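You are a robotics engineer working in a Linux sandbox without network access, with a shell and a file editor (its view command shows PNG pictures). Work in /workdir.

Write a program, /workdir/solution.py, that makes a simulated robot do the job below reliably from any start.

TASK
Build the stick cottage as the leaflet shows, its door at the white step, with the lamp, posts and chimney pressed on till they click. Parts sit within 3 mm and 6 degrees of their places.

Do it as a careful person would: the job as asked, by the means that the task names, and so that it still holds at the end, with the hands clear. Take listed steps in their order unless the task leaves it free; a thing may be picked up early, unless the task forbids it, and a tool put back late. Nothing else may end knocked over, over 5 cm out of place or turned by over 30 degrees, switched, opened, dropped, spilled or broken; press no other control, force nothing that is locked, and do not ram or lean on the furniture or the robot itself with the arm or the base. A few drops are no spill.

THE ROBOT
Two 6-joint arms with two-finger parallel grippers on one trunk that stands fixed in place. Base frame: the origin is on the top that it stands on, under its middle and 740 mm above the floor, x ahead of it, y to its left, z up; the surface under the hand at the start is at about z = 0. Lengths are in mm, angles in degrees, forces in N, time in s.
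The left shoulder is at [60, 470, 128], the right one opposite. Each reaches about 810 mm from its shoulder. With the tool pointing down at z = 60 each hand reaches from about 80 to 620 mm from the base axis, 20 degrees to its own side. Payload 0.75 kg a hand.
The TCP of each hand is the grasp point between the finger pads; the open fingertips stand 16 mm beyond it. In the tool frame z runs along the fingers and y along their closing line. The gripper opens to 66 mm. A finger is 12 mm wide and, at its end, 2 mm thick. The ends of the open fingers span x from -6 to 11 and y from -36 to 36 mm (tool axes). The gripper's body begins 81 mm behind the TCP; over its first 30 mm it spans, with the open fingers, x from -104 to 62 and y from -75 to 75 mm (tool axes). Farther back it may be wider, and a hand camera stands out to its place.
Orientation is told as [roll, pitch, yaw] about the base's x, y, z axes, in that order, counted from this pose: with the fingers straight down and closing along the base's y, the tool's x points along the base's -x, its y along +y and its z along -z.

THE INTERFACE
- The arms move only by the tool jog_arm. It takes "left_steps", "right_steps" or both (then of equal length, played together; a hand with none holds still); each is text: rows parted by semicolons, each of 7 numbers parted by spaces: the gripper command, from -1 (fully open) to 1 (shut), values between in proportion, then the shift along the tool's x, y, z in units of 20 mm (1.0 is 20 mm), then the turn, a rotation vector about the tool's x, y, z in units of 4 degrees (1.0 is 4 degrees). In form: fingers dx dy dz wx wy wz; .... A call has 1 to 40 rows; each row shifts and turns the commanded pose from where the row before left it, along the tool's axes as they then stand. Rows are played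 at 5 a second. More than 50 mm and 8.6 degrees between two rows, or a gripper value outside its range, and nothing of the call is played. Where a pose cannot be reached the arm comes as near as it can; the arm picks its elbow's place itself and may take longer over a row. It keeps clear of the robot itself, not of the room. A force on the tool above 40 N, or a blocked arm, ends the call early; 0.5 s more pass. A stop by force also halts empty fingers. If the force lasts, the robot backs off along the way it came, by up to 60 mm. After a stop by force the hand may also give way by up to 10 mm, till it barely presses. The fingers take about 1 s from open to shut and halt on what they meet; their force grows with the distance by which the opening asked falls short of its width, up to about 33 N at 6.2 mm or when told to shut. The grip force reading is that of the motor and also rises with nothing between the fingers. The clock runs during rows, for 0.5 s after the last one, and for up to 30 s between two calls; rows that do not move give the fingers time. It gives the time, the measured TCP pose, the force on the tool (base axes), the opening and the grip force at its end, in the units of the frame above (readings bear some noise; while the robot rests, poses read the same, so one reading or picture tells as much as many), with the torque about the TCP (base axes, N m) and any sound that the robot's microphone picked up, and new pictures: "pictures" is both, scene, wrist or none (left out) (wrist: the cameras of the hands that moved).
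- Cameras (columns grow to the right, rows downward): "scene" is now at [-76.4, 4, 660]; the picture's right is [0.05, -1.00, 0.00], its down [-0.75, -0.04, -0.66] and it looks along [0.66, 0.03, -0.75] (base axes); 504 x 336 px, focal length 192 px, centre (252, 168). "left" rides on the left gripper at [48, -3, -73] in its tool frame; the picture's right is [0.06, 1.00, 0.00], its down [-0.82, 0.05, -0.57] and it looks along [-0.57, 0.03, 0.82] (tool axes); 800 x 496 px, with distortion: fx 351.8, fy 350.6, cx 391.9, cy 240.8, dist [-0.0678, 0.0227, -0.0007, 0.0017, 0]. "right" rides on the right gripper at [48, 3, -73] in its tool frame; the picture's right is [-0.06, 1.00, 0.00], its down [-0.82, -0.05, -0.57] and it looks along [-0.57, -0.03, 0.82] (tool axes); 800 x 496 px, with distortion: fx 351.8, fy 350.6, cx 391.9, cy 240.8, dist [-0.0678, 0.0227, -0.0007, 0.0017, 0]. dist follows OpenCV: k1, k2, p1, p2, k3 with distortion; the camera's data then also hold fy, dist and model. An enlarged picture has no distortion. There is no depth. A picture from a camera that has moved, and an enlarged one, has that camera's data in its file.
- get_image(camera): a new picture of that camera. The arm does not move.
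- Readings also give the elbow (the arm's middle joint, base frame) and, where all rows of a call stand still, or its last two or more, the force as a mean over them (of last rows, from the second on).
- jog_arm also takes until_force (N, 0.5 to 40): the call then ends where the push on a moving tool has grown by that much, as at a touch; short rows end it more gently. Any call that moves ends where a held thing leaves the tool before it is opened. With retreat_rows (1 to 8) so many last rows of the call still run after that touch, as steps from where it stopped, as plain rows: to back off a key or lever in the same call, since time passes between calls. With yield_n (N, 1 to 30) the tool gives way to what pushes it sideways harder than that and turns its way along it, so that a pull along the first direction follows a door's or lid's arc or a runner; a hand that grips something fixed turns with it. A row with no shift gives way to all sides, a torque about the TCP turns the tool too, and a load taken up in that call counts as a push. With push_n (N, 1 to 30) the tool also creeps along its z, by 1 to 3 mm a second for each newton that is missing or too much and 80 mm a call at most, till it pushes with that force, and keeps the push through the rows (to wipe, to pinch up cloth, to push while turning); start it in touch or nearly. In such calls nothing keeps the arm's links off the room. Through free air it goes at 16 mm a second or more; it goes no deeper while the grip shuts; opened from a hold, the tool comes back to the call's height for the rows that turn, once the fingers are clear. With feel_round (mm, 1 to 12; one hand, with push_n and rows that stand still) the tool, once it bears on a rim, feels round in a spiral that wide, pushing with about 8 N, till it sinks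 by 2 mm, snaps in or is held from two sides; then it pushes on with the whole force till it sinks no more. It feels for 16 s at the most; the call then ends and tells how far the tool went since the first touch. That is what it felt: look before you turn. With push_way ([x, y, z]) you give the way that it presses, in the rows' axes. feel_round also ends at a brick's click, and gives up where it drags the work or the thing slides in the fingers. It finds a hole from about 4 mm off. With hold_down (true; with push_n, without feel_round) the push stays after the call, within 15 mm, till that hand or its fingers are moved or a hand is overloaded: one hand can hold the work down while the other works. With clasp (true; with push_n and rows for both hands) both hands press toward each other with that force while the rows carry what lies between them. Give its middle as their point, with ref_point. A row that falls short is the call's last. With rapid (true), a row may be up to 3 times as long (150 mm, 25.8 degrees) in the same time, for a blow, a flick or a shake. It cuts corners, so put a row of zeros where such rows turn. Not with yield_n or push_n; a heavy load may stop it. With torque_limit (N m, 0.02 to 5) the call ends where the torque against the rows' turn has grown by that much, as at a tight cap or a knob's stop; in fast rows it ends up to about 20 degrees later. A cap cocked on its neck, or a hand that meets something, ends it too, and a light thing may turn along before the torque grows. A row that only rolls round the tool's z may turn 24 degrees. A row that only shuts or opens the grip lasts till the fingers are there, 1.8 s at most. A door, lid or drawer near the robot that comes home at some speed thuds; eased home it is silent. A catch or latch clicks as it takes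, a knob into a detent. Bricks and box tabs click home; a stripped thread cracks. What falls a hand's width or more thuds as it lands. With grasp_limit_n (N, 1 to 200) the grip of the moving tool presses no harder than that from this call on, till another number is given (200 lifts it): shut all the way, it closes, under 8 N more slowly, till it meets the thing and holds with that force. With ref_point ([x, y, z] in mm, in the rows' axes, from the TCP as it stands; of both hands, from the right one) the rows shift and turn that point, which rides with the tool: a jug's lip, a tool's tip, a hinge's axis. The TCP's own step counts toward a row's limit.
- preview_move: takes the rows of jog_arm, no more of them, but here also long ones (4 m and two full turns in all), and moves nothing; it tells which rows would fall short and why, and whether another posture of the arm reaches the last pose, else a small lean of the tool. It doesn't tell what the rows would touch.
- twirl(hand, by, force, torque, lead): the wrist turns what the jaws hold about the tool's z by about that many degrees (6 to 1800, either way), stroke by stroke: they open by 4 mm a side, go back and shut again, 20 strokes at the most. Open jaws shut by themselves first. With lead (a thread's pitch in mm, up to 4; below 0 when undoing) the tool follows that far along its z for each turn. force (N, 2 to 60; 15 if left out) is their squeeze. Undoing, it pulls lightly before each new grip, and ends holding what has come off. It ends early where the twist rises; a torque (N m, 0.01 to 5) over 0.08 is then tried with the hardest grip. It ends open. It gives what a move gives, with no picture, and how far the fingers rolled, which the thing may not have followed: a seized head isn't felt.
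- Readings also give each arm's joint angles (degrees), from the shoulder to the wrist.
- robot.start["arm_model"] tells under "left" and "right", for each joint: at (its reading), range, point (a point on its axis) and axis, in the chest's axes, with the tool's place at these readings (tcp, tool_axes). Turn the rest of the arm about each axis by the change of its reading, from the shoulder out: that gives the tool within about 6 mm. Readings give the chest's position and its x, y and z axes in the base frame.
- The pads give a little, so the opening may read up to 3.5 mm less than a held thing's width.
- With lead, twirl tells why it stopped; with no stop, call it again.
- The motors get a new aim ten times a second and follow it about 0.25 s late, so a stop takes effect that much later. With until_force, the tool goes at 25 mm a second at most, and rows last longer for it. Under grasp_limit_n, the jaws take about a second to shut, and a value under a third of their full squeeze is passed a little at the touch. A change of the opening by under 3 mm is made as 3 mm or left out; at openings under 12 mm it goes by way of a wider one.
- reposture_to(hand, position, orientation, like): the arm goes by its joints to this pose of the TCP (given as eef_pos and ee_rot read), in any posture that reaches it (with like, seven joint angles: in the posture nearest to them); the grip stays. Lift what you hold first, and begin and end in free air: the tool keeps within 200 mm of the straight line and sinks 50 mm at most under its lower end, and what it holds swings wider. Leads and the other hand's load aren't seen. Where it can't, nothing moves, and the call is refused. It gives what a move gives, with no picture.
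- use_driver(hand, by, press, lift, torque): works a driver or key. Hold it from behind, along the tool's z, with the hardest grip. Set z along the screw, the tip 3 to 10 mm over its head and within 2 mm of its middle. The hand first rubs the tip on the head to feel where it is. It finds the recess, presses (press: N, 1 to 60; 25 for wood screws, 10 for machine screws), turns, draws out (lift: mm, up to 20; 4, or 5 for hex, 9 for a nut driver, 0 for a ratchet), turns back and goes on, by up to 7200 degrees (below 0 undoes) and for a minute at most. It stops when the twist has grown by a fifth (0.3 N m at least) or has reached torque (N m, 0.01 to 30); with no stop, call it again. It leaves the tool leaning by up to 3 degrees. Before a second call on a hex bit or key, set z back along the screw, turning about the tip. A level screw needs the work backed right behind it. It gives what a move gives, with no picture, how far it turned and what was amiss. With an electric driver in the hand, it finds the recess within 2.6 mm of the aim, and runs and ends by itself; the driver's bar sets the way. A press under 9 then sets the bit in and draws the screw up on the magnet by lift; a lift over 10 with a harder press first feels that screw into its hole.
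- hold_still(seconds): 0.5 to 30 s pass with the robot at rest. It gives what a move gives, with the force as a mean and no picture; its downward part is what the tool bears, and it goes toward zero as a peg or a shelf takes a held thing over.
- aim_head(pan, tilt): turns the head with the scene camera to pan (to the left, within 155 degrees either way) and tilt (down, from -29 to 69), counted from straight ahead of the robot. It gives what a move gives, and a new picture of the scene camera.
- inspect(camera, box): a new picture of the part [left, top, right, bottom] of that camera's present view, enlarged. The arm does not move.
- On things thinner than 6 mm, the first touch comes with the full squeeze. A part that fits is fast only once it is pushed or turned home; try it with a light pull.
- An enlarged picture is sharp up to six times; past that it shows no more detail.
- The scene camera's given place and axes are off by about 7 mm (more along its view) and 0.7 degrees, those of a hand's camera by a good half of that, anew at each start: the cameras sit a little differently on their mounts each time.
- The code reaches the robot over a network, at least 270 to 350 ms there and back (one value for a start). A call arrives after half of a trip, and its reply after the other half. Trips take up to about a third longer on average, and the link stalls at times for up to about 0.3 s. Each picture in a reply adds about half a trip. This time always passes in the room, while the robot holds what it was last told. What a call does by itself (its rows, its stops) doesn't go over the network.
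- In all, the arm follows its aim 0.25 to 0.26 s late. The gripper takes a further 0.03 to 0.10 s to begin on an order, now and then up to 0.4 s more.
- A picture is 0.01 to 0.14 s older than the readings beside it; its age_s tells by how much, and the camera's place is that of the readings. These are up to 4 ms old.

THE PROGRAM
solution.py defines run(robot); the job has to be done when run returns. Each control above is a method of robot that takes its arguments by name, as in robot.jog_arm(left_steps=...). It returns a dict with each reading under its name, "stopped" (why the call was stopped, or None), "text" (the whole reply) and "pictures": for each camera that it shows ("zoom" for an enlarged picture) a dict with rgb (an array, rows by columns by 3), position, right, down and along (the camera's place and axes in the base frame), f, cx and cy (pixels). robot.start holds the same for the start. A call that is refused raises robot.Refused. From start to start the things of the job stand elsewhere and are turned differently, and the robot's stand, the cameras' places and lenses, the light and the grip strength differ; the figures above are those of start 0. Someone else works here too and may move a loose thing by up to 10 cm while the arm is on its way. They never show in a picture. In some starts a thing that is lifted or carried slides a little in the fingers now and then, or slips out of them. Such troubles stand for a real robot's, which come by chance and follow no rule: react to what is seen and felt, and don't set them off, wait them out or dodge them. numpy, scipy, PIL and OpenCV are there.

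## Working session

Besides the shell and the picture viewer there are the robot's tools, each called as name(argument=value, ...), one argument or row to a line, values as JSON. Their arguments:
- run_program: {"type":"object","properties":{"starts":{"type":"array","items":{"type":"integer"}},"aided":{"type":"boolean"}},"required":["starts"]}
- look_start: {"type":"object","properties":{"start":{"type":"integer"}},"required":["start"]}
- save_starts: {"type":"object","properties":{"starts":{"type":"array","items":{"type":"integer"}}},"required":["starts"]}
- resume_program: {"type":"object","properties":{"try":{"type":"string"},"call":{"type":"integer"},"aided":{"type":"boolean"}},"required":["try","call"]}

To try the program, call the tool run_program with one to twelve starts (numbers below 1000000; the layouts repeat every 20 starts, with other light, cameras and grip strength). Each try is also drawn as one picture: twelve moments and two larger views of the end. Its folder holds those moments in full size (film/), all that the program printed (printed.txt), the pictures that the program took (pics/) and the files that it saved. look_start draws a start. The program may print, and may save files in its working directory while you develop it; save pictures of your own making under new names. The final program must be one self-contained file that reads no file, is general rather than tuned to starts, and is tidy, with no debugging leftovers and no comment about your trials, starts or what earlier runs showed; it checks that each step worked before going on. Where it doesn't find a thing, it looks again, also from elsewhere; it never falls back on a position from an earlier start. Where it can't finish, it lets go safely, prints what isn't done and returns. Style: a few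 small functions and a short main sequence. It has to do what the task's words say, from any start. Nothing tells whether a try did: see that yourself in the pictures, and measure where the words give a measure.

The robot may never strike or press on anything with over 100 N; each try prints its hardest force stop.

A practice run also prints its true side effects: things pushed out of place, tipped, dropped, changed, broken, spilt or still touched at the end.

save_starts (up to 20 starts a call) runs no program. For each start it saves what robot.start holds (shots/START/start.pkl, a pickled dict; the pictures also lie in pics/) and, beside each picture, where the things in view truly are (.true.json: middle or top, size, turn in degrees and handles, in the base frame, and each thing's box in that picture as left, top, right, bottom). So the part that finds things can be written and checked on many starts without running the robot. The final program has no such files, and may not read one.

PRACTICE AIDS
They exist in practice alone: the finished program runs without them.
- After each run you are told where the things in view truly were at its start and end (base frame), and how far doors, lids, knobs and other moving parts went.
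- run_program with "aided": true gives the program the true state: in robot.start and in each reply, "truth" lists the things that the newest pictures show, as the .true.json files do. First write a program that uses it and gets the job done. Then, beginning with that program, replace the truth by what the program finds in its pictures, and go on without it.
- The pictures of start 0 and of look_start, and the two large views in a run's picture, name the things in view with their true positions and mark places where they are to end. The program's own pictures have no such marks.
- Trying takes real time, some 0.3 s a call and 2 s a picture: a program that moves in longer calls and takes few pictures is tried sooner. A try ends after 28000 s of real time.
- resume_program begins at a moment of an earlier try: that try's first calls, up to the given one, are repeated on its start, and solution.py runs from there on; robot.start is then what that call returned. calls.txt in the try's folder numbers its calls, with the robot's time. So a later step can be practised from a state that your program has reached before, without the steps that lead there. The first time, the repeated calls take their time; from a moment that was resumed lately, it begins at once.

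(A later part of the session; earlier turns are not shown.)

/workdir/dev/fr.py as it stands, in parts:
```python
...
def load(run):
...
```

View /workdir/runs/060_start5012/film.png

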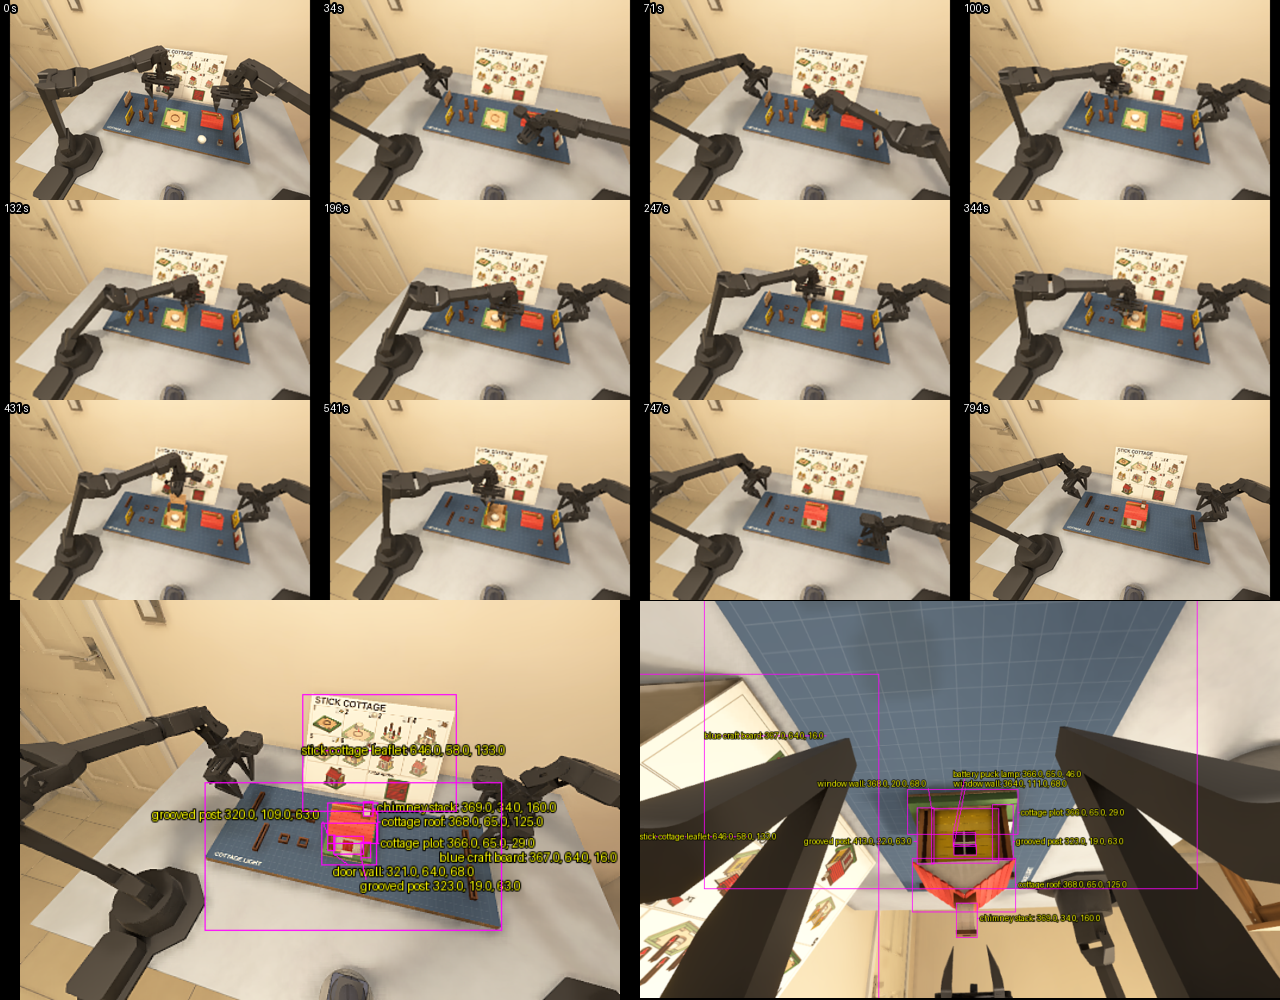

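run_program(
  starts=[5018,5019,5000,5001,5002,5003,5004],
)

```text
start 5018: the program ran to its end; ended at 741 s after 360 calls; force stops 0; side effects: none; picture: runs/061_start5018/film.png
truly, at the start (base frame, mm): cottage plot middle [364.0, -20.0, 29.0], turned -90.0 degrees; plain wall middle [426.0, 285.0, 54.0], turned 0.0 degrees; window wall middle [309.0, 225.0, 54.0], turned 0.0 degrees; window wall middle [426.0, -335.0, 54.0], turned 0.0 degrees; door wall middle [309.0, -335.0, 54.0], turned 0.0 degrees; cottage roof middle [409.0, -215.0, 50.0], turned -90.0 degrees; battery puck lamp middle [274.0, -170.0, 32.0], turned -90.0 degrees; grooved post middle [319.0, 105.0, 59.0], turned -90.0 degrees; grooved post middle [409.0, 105.0, 59.0], turned -90.0 degrees; grooved post middle [319.0, 160.0, 59.0], turned -90.0 degrees; grooved post middle [409.0, 160.0, 59.0], turned -90.0 degrees; chimney stack middle [274.0, -255.0, 34.0], turned -90.0 degrees; blue craft board middle [364.0, -20.0, 16.0], turned -90.0 degrees; stick cottage leaflet middle [630.0, -35.0, 133.0], turned -89.0 degrees
truly, at the end (base frame, mm): cottage plot middle [360.0, -15.0, 29.0], turned -90.0 degrees; plain wall middle [405.0, -15.0, 68.0], turned -90.0 degrees; window wall middle [360.0, 31.0, 68.0], turned 0.0 degrees; window wall middle [360.0, -60.0, 68.0], turned 0.0 degrees; door wall middle [315.0, -15.0, 68.0], turned 90.0 degrees; cottage roof middle [361.0, -16.0, 125.0], turned -90.0 degrees; battery puck lamp middle [360.0, -15.0, 46.0], turned -90.0 degrees; grooved post middle [315.0, -60.0, 63.0], turned -89.0 degrees; grooved post middle [405.0, -60.0, 63.0], turned -90.0 degrees; grooved post middle [315.0, 30.0, 63.0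], turned -89.0 degrees; grooved post middle [405.0, 30.0, 63.0], turned -90.0 degrees; chimney stack middle [362.0, -47.0, 160.0], turned -90.0 degrees; blue craft board middle [364.0, -20.0, 16.0], turned -90.0 degrees; stick cottage leaflet middle [630.0, -35.0, 133.0], turned -89.0 degrees

start 5019: the program ran to its end; ended at 776 s after 386 calls; force stops 0; side effects: none; picture: runs/061_start5019/film.png
truly, at the start (base frame, mm): cottage plot middle [216.0, 39.0, 29.0], turned -89.0 degrees; plain wall middle [275.0, 345.0, 54.0], turned 1.0 degrees; window wall middle [158.0, 283.0, 54.0], turned 1.0 degrees; window wall middle [281.0, -275.0, 54.0], turned 1.0 degrees; door wall middle [164.0, -277.0, 54.0], turned 1.0 degrees; cottage roof middle [263.0, -156.0, 50.0], turned -89.0 degrees; battery puck lamp middle [127.0, -112.0, 32.0], turned -89.0 degrees; grooved post middle [169.0, 163.0, 59.0], turned -89.0 degrees; grooved post middle [259.0, 164.0, 59.0], turned -89.0 degrees; grooved post middle [169.0, 218.0, 59.0], turned -89.0 degrees; grooved post middle [259.0, 219.0, 59.0], turned -89.0 degrees; chimney stack middle [128.0, -197.0, 34.0], turned -89.0 degrees; blue craft board middle [216.0, 39.0, 16.0], turned -89.0 degrees; stick cottage leaflet middle [495.0, 14.0, 133.0], turned -88.0 degrees
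truly, at the end (base frame, mm): cottage plot middle [214.0, 41.0, 29.0], turned -89.0 degrees; plain wall middle [259.0, 42.0, 68.0], turned -89.0 degrees; window wall middle [214.0, 86.0, 68.0], turned 1.0 degrees; window wall middle [216.0, -4.0, 68.0], turned 1.0 degrees; door wall middle [169.0, 40.0, 68.0], turned 91.0 degrees; cottage roof middle [213.0, 40.0, 125.0], turned -89.0 degrees; battery puck lamp middle [214.0, 41.0, 46.0], turned -89.0 degrees; grooved post middle [170.0, -5.0, 63.0], turned -88.0 degrees; grooved post middle [260.0, -3.0, 63.0], turned -89.0 degrees; grooved post middle [169.0, 85.0, 63.0], turned -88.0 degrees; grooved post middle [259.0, 87.0, 63.0], turned -89.0 degrees; chimney stack middle [214.0, 9.0, 160.0], turned -89.0 degrees; blue craft board middle [216.0, 39.0, 16.0], turned -89.0 degrees; stick cottage leaflet middle [495.0, 14.0, 133.0], turned -88.0 degrees

start 5000: the program ran to its end; ended at 773 s after 376 calls; force stops 0; side effects: none; picture: runs/061_start5000/film.png
truly, at the start (base frame, mm): cottage plot middle [367.0, -6.0, 29.0], turned -89.0 degrees; plain wall middle [422.0, 300.0, 54.0], turned 1.0 degrees; window wall middle [306.0, 238.0, 54.0], turned 1.0 degrees; window wall middle [435.0, -320.0, 54.0], turned 1.0 degrees; door wall middle [318.0, -322.0, 54.0], turned 1.0 degrees; cottage roof middle [416.0, -200.0, 50.0], turned -89.0 degrees; battery puck lamp middle [280.0, -158.0, 32.0], turned -89.0 degrees; grooved post middle [319.0, 118.0, 59.0], turned -89.0 degrees; grooved post middle [409.0, 120.0, 59.0], turned -89.0 degrees; grooved post middle [318.0, 173.0, 59.0], turned -89.0 degrees; grooved post middle [408.0, 175.0, 59.0], turned -89.0 degrees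; chimney stack middle [282.0, -243.0, 34.0], turned -89.0 degrees; blue craft board middle [367.0, -6.0, 16.0], turned -89.0 degrees; stick cottage leaflet middle [647.0, -46.0, 133.0], turned -90.0 degrees
truly, at the end (base frame, mm): cottage plot middle [366.0, -3.0, 29.0], turned -88.0 degrees; plain wall middle [412.0, -2.0, 68.0], turned -88.0 degrees; window wall middle [364.0, 42.0, 68.0], turned 2.0 degrees; window wall middle [369.0, -48.0, 68.0], turned 2.0 degrees; door wall middle [321.0, -5.0, 68.0], turned 92.0 degrees; cottage roof middle [368.0, -3.0, 125.0], turned -88.0 degrees; battery puck lamp middle [366.0, -3.0, 46.0], turned -99.0 degrees; grooved post middle [323.0, -50.0, 63.0], turned -87.0 degrees; grooved post middle [413.0, -47.0, 63.0], turned -88.0 degrees; grooved post middle [320.0, 40.0, 63.0], turned -87.0 degrees; grooved post middle [410.0, 43.0, 63.0], turned -88.0 degrees; chimney stack middle [369.0, -34.0, 160.0], turned -88.0 degrees; blue craft board middle [367.0, -6.0, 16.0], turned -89.0 degrees; stick cottage leaflet middle [647.0, -46.0, 133.0], turned -90.0 degrees

start 5001: the program ran to its end; ended at 704 s after 357 calls; force stops 0; side effects: none; picture: runs/061_start5001/film.png
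truly, at the start (base frame, mm): cottage plot middle [315.0, 52.0, 29.0], turned -90.0 degrees; plain wall middle [376.0, 357.0, 54.0], turned 0.0 degrees; window wall middle [259.0, 296.0, 54.0], turned 0.0 degrees; window wall middle [378.0, -263.0, 54.0], turned 0.0 degrees; door wall middle [261.0, -264.0, 54.0], turned 0.0 degrees; cottage roof middle [361.0, -143.0, 50.0], turned -90.0 degrees; battery puck lamp middle [226.0, -99.0, 32.0], turned -90.0 degrees; grooved post middle [270.0, 176.0, 59.0], turned -90.0 degrees; grooved post middle [360.0, 177.0, 59.0], turned -90.0 degrees; grooved post middle [269.0, 231.0, 59.0], turned -90.0 degrees; grooved post middle [359.0, 232.0, 59.0], turned -90.0 degrees; chimney stack middle [226.0, -184.0, 34.0], turned -90.0 degrees; blue craft board middle [315.0, 52.0, 16.0], turned -90.0 degrees; stick cottage leaflet middle [587.0, -18.0, 133.0], turned -90.0 degrees
truly, at the end (base frame, mm): cottage plot middle [313.0, 54.0, 29.0], turned -89.0 degrees; plain wall middle [358.0, 55.0, 68.0], turned 91.0 degrees; window wall middle [311.0, 99.0, 68.0], turned 1.0 degrees; window wall middle [314.0, 9.0, 68.0], turned 1.0 degrees; door wall middle [268.0, 54.0, 68.0], turned 91.0 degrees; cottage roof middle [314.0, 55.0, 125.0], turned -89.0 degrees; battery puck lamp middle [313.0, 54.0, 46.0], turned -88.0 degrees; grooved post middle [269.0, 8.0, 63.0], turned -89.0 degrees; grooved post middle [359.0, 10.0, 63.0], turned -89.0 degrees; grooved post middle [267.0, 98.0, 63.0], turned -88.0 degrees; grooved post middle [357.0, 100.0, 63.0], turned -89.0 degrees; chimney stack middle [314.0, 24.0, 160.0], turned -89.0 degrees; blue craft board middle [315.0, 52.0, 16.0], turned -90.0 degrees; stick cottage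 leaflet middle [587.0, -18.0, 133.0], turned -90.0 degrees

start 5002: the program ran to its end; ended at 689 s after 357 calls; force stops 0; side effects: none; picture: runs/061_start5002/film.png
truly, at the start (base frame, mm): cottage plot middle [317.0, 17.0, 29.0], turned -89.0 degrees; plain wall middle [375.0, 323.0, 54.0], turned 1.0 degrees; window wall middle [258.0, 261.0, 54.0], turned 1.0 degrees; window wall middle [384.0, -297.0, 54.0], turned 1.0 degrees; door wall middle [267.0, -299.0, 54.0], turned 1.0 degrees; cottage roof middle [365.0, -177.0, 50.0], turned -89.0 degrees; battery puck lamp middle [230.0, -134.0, 32.0], turned -89.0 degrees; grooved post middle [270.0, 141.0, 59.0], turned -89.0 degrees; grooved post middle [360.0, 143.0, 59.0], turned -89.0 degrees; grooved post middle [269.0, 196.0, 59.0], turned -89.0 degrees; grooved post middle [359.0, 198.0, 59.0], turned -89.0 degrees; chimney stack middle [231.0, -219.0, 34.0], turned -89.0 degrees; blue craft board middle [317.0, 17.0, 16.0], turned -89.0 degrees; stick cottage leaflet middle [589.0, 16.0, 133.0], turned -90.0 degrees
truly, at the end (base frame, mm): cottage plot middle [317.0, 17.0, 29.0], turned -89.0 degrees; plain wall middle [362.0, 17.0, 68.0], turned -89.0 degrees; window wall middle [317.0, 62.0, 68.0], turned 1.0 degrees; window wall middle [318.0, -28.0, 68.0], turned 0.0 degrees; door wall middle [272.0, 17.0, 68.0], turned 91.0 degrees; cottage roof middle [318.0, 19.0, 125.0], turned -89.0 degrees; battery puck lamp middle [317.0, 17.0, 46.0], turned -89.0 degrees; grooved post middle [273.0, -28.0, 63.0], turned -89.0 degrees; grooved post middle [363.0, -27.0, 63.0], turned -88.0 degrees; grooved post middle [272.0, 62.0, 63.0], turned -88.0 degrees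; grooved post middle [362.0, 63.0, 63.0], turned -89.0 degrees; chimney stack middle [318.0, -12.0, 160.0], turned -90.0 degrees; blue craft board middle [317.0, 17.0, 16.0], turned -89.0 degrees; stick cottage leaflet middle [589.0, 16.0, 133.0], turned -90.0 degrees

start 5003: the program ran to its end; ended at 835 s after 389 calls; force stops 0; side effects: none; picture: runs/061_start5003/film.png
truly, at the start (base frame, mm): cottage plot middle [364.0, -70.0, 29.0], turned -90.0 degrees; plain wall middle [426.0, 235.0, 54.0], turned 0.0 degrees; window wall middle [309.0, 175.0, 54.0], turned 0.0 degrees; window wall middle [426.0, -385.0, 54.0], turned 0.0 degrees; door wall middle [309.0, -385.0, 54.0], turned 0.0 degrees; cottage roof middle [409.0, -265.0, 50.0], turned -90.0 degrees; battery puck lamp middle [274.0, -220.0, 32.0], turned -90.0 degrees; grooved post middle [319.0, 55.0, 59.0], turned -90.0 degrees; grooved post middle [409.0, 55.0, 59.0], turned -90.0 degrees; grooved post middle [319.0, 110.0, 59.0], turned -90.0 degrees; grooved post middle [409.0, 110.0, 59.0], turned -90.0 degrees; chimney stack middle [274.0, -305.0, 34.0], turned -90.0 degrees; blue craft board middle [364.0, -70.0, 16.0], turned -90.0 degrees; stick cottage leaflet middle [643.0, -95.0, 133.0], turned -88.0 degrees
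truly, at the end (base frame, mm): cottage plot middle [363.0, -68.0, 29.0], turned -90.0 degrees; plain wall middle [408.0, -69.0, 68.0], turned -90.0 degrees; window wall middle [363.0, -23.0, 68.0], turned 0.0 degrees; window wall middle [363.0, -113.0, 68.0], turned 0.0 degrees; door wall middle [318.0, -68.0, 68.0], turned 90.0 degrees; cottage roof middle [362.0, -67.0, 125.0], turned -90.0 degrees; battery puck lamp middle [363.0, -68.0, 46.0], turned -89.0 degrees; grooved post middle [318.0, -114.0, 63.0], turned -90.0 degrees; grooved post middle [408.0, -113.0, 63.0], turned -90.0 degrees; grooved post middle [318.0, -24.0, 63.0], turned -89.0 degrees; grooved post middle [408.0, -23.0, 63.0], turned -89.0 degrees; chimney stack middle [362.0, -98.0, 160.0], turned -89.0 degrees; blue craft board middle [364.0, -70.0, 16.0], turned -90.0 degrees; stick cottage leaflet middle [643.0, -95.0, 133.0], turned -88.0 degrees

start 5004: the program ran to its end; ended at 760 s after 373 calls; force stops 0; side effects: none; picture: runs/061_start5004/film.png
truly, at the start (base frame, mm): cottage plot middle [364.0, 80.0, 29.0], turned -90.0 degrees; plain wall middle [426.0, 385.0, 54.0], turned 0.0 degrees; window wall middle [309.0, 325.0, 54.0], turned 0.0 degrees; window wall middle [426.0, -235.0, 54.0], turned 0.0 degrees; door wall middle [309.0, -235.0, 54.0], turned 0.0 degrees; cottage roof middle [409.0, -115.0, 50.0], turned -90.0 degrees; battery puck lamp middle [274.0, -70.0, 32.0], turned -90.0 degrees; grooved post middle [319.0, 205.0, 59.0], turned -90.0 degrees; grooved post middle [409.0, 205.0, 59.0], turned -90.0 degrees; grooved post middle [319.0, 260.0, 59.0], turned -90.0 degrees; grooved post middle [409.0, 260.0, 59.0],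 turned -90.0 degrees; chimney stack middle [274.0, -155.0, 34.0], turned -90.0 degrees; blue craft board middle [364.0, 80.0, 16.0], turned -90.0 degrees; stick cottage leaflet middle [638.0, -18.0, 133.0], turned -89.0 degrees
truly, at the end (base frame, mm): cottage plot middle [361.0, 87.0, 29.0], turned -91.0 degrees; plain wall middle [406.0, 87.0, 68.0], turned 89.0 degrees; window wall middle [361.0, 132.0, 68.0], turned -1.0 degrees; window wall middle [361.0, 41.0, 68.0], turned -1.0 degrees; door wall middle [316.0, 87.0, 68.0], turned 89.0 degrees; cottage roof middle [361.0, 88.0, 125.0], turned -90.0 degrees; battery puck lamp middle [361.0, 87.0, 46.0], turned -90.0 degrees; grooved post middle [315.0, 42.0, 63.0], turned -90.0 degrees; grooved post middle [405.0, 41.0, 63.0], turned -91.0 degrees; grooved post middle [316.0, 132.0, 63.0], turned -90.0 degrees; grooved post middle [406.0, 131.0, 63.0], turned -92.0 degrees; chimney stack middle [361.0, 57.0, 160.0], turned -91.0 degrees; blue craft board middle [364.0, 80.0, 16.0], turned -90.0 degrees; stick cottage leaflet middle [638.0, -18.0, 133.0], turned -89.0 degrees
```

```bash
cd /workdir; for d in runs/061_*; do echo "== $d"; cat $d/printed.txt; done; ls runs/061_start5000/pics | head -40; ls runs/061_start5000/pics | tail -8
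```

```text
== runs/061_start5000
== runs/061_start5001
== runs/061_start5002
== runs/061_start5003
== runs/061_start5004
== runs/061_start5018
== runs/061_start5019
000_left.json
000_left.png
000_right.json
000_right.png
000_scene.json
000_scene.png
001_left.json
001_left.png
002_right.json
002_right.png
006_left.json
006_left.png
010_right.json
010_right.png
011_zoom.json
011_zoom.png
016_right.json
016_right.png
024_right.json
024_right.png
026_right.json
026_right.png
031_right.json
031_right.png
032_zoom.json
032_zoom.png
033_zoom.json
033_zoom.png
042_right.json
042_right.png
043_zoom.json
043_zoom.png
044_zoom.json
044_zoom.png
051_right.json
051_right.png
052_zoom.json
052_zoom.png
053_zoom.json
053_zoom.png
419_right.json
419_right.png
420_zoom.json
420_zoom.png
421_zoom.json
421_zoom.png
424_right.json
424_right.png
```

```bash
cd /workdir; head -60 runs/061_start5000/calls.txt | tr '\n' ';'; cat > /tmp/v/sheet.py <<'E'
import cv2,glob,numpy as np,sys
d=sys.argv[1]; names=sys.argv[3:]; n=int(sys.argv[2])
I=[]
for k in names:
    f=glob.glob(f'{d}/pics/{k}_*.png')[0]; i=cv2.resize(cv2.imread(f),(600,372)); cv2.putText(i,f.split('/')[-1],(5,20),0,0.6,(0,255,0),2); I.append(i)
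while len(I)%n: I.append(np.zeros_like(I[0]))
cv2.imwrite('/tmp/v/sheet.png',np.vstack([np.hstack(I[i:i+n]) for i in range(0,len(I),n)]))
E
./py /tmp/v/sheet.py runs/061_start5000 3 016 024 026 031 032 033 042 043 051
```

```text
1 2.4 s get_image;2 3.3 s get_image;3 9.2 s jog_arm;4 10.6 s jog_arm;5 11.0 s get_image;6 17.0 s jog_arm;7 18.5 s jog_arm;8 18.8 s get_image;9 19.6 s inspect;10 22.5 s jog_arm;11 28.3 s jog_arm;12 28.6 s get_image;13 33.2 s jog_arm;14 37.3 s jog_arm;15 41.3 s jog_arm;16 45.4 s jog_arm;17 47.6 s jog_arm;18 48.0 s get_image;19 50.3 s jog_arm;20 50.6 s get_image;21 53.0 s jog_arm;22 57.0 s jog_arm;23 57.3 s get_image;24 57.9 s inspect;25 58.5 s inspect;26 63.2 s jog_arm;27 67.3 s jog_arm;28 71.3 s jog_arm;29 75.4 s jog_arm;30 79.5 s jog_arm;31 79.8 s get_image;32 80.4 s inspect;33 80.9 s inspect;34 85.7 s jog_arm;35 89.7 s jog_arm;36 93.8 s jog_arm;37 97.8 s jog_arm;38 98.2 s get_image;39 98.8 s inspect;40 99.3 s inspect;41 102.4 s jog_arm;42 102.7 s get_image;43 103.4 s inspect;44 103.9 s inspect;45 107.0 s jog_arm;46 109.7 s jog_arm;47 112.3 s jog_arm;48 114.0 s jog_arm;49 116.5 s jog_arm;50 116.8 s get_image;51 117.5 s inspect;52 118.1 s inspect;53 124.1 s jog_arm;54 126.1 s jog_arm;55 126.5 s get_image;56 129.5 s jog_arm;57 132.7 s jog_arm;58 133.1 s get_image;59 137.6 s jog_arm;60 140.1 s jog_arm;
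```

View /tmp/v/sheet.png

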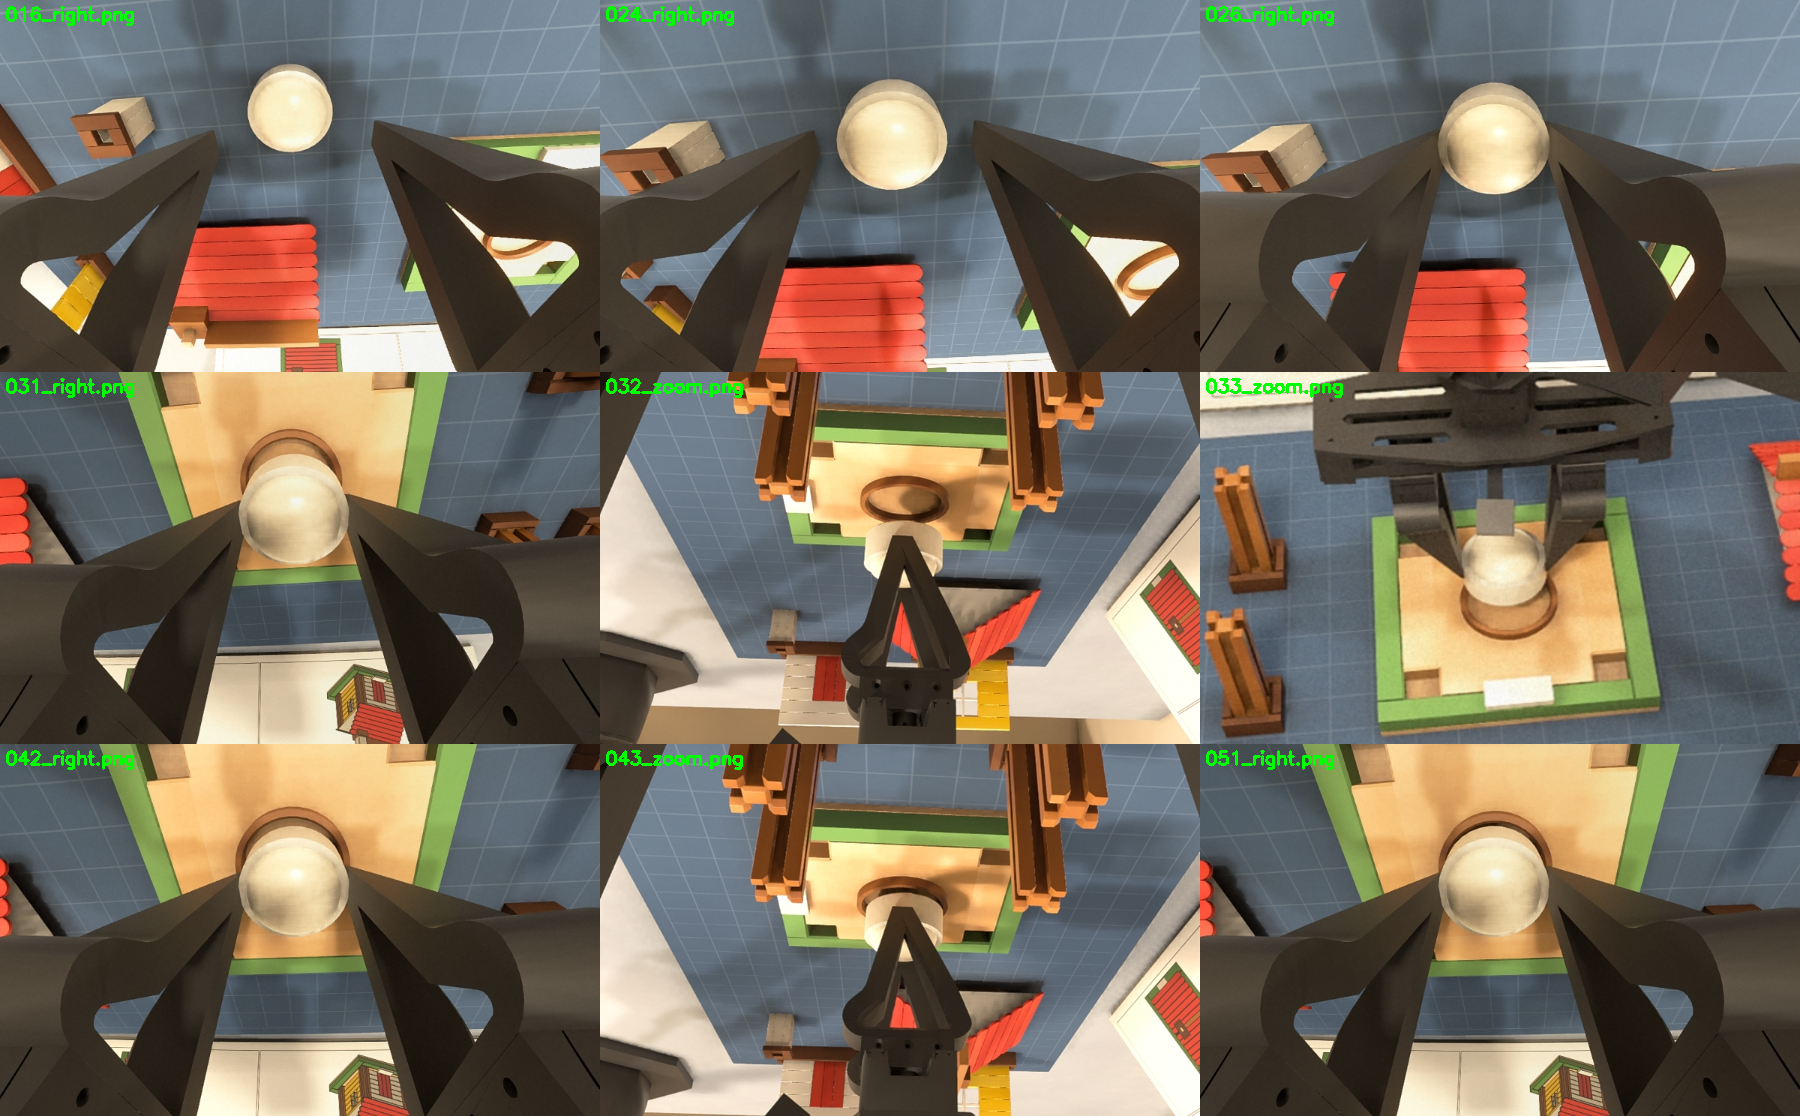

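```bash
cd /workdir; cat > /tmp/v/faces.py <<'E'
import cv2,glob,json,numpy as np,sys
d=sys.argv[1]
rows=[]
for f in sorted(glob.glob(d+'/pics/*_zoom.json')):
    j=json.load(open(f)); 
    p=j.get('position'); rows.append((f.split('/')[-1][:3],[round(x) for x in p]))
print(rows[-60:])
E
./py /tmp/v/faces.py runs/061_start5000
```

```text
[('198', [368, -360, 222]), ('199', [-80, -7, 655]), ('203', [368, -360, 222]), ('204', [-80, -7, 655]), ('210', [368, -360, 222]), ('211', [-80, -7, 655]), ('217', [368, -360, 222]), ('218', [-80, -7, 655]), ('232', [368, -360, 222]), ('233', [-80, -7, 655]), ('241', [368, -360, 222]), ('242', [-80, -7, 655]), ('245', [368, -360, 222]), ('246', [-80, -7, 655]), ('251', [368, -360, 222]), ('252', [-80, -7, 655]), ('265', [368, -360, 222]), ('266', [-80, -7, 655]), ('273', [368, -360, 222]), ('274', [-80, -7, 655]), ('277', [368, -360, 222]), ('278', [-80, -7, 655]), ('283', [368, -360, 222]), ('284', [-80, -7, 655]), ('289', [368, -360, 222]), ('290', [-80, -7, 655]), ('307', [352, 348, 224]), ('308', [-80, -7, 655]), ('314', [352, 349, 224]), ('315', [-80, -7, 655]), ('318', [352, 349, 224]), ('319', [-80, -7, 655]), ('324', [352, 349, 225]), ('325', [-80, -7, 655]), ('338', [352, 349, 225]), ('339', [-80, -7, 655]), ('345', [352, 349, 225]), ('346', [-80, -7, 655]), ('349', [352, 349, 225]), ('350', [-80, -7, 655]), ('355', [352, 349, 225]), ('356', [-80, -7, 655]), ('370', [352, 349, 225]), ('371', [-80, -7, 655]), ('375', [351, 349, 225]), ('376', [-80, -7, 655]), ('379', [351, 349, 225]), ('380', [-80, -7, 655]), ('384', [351, 349, 225]), ('385', [-80, -7, 655]), ('389', [351, 349, 225]), ('390', [-80, -7, 655]), ('404', [351, 349, 225]), ('405', [-80, -7, 655]), ('409', [351, 349, 225]), ('410', [-80, -7, 655]), ('413', [351, 349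, 225]), ('414', [-80, -7, 655]), ('420', [351, 349, 225]), ('421', [-80, -7, 655])]
```

```bash
cd /workdir; ./py /tmp/v/sheet.py runs/061_start5000 3 232 251 283 289 307 338 339 420 421
```

```text
(no output)
```

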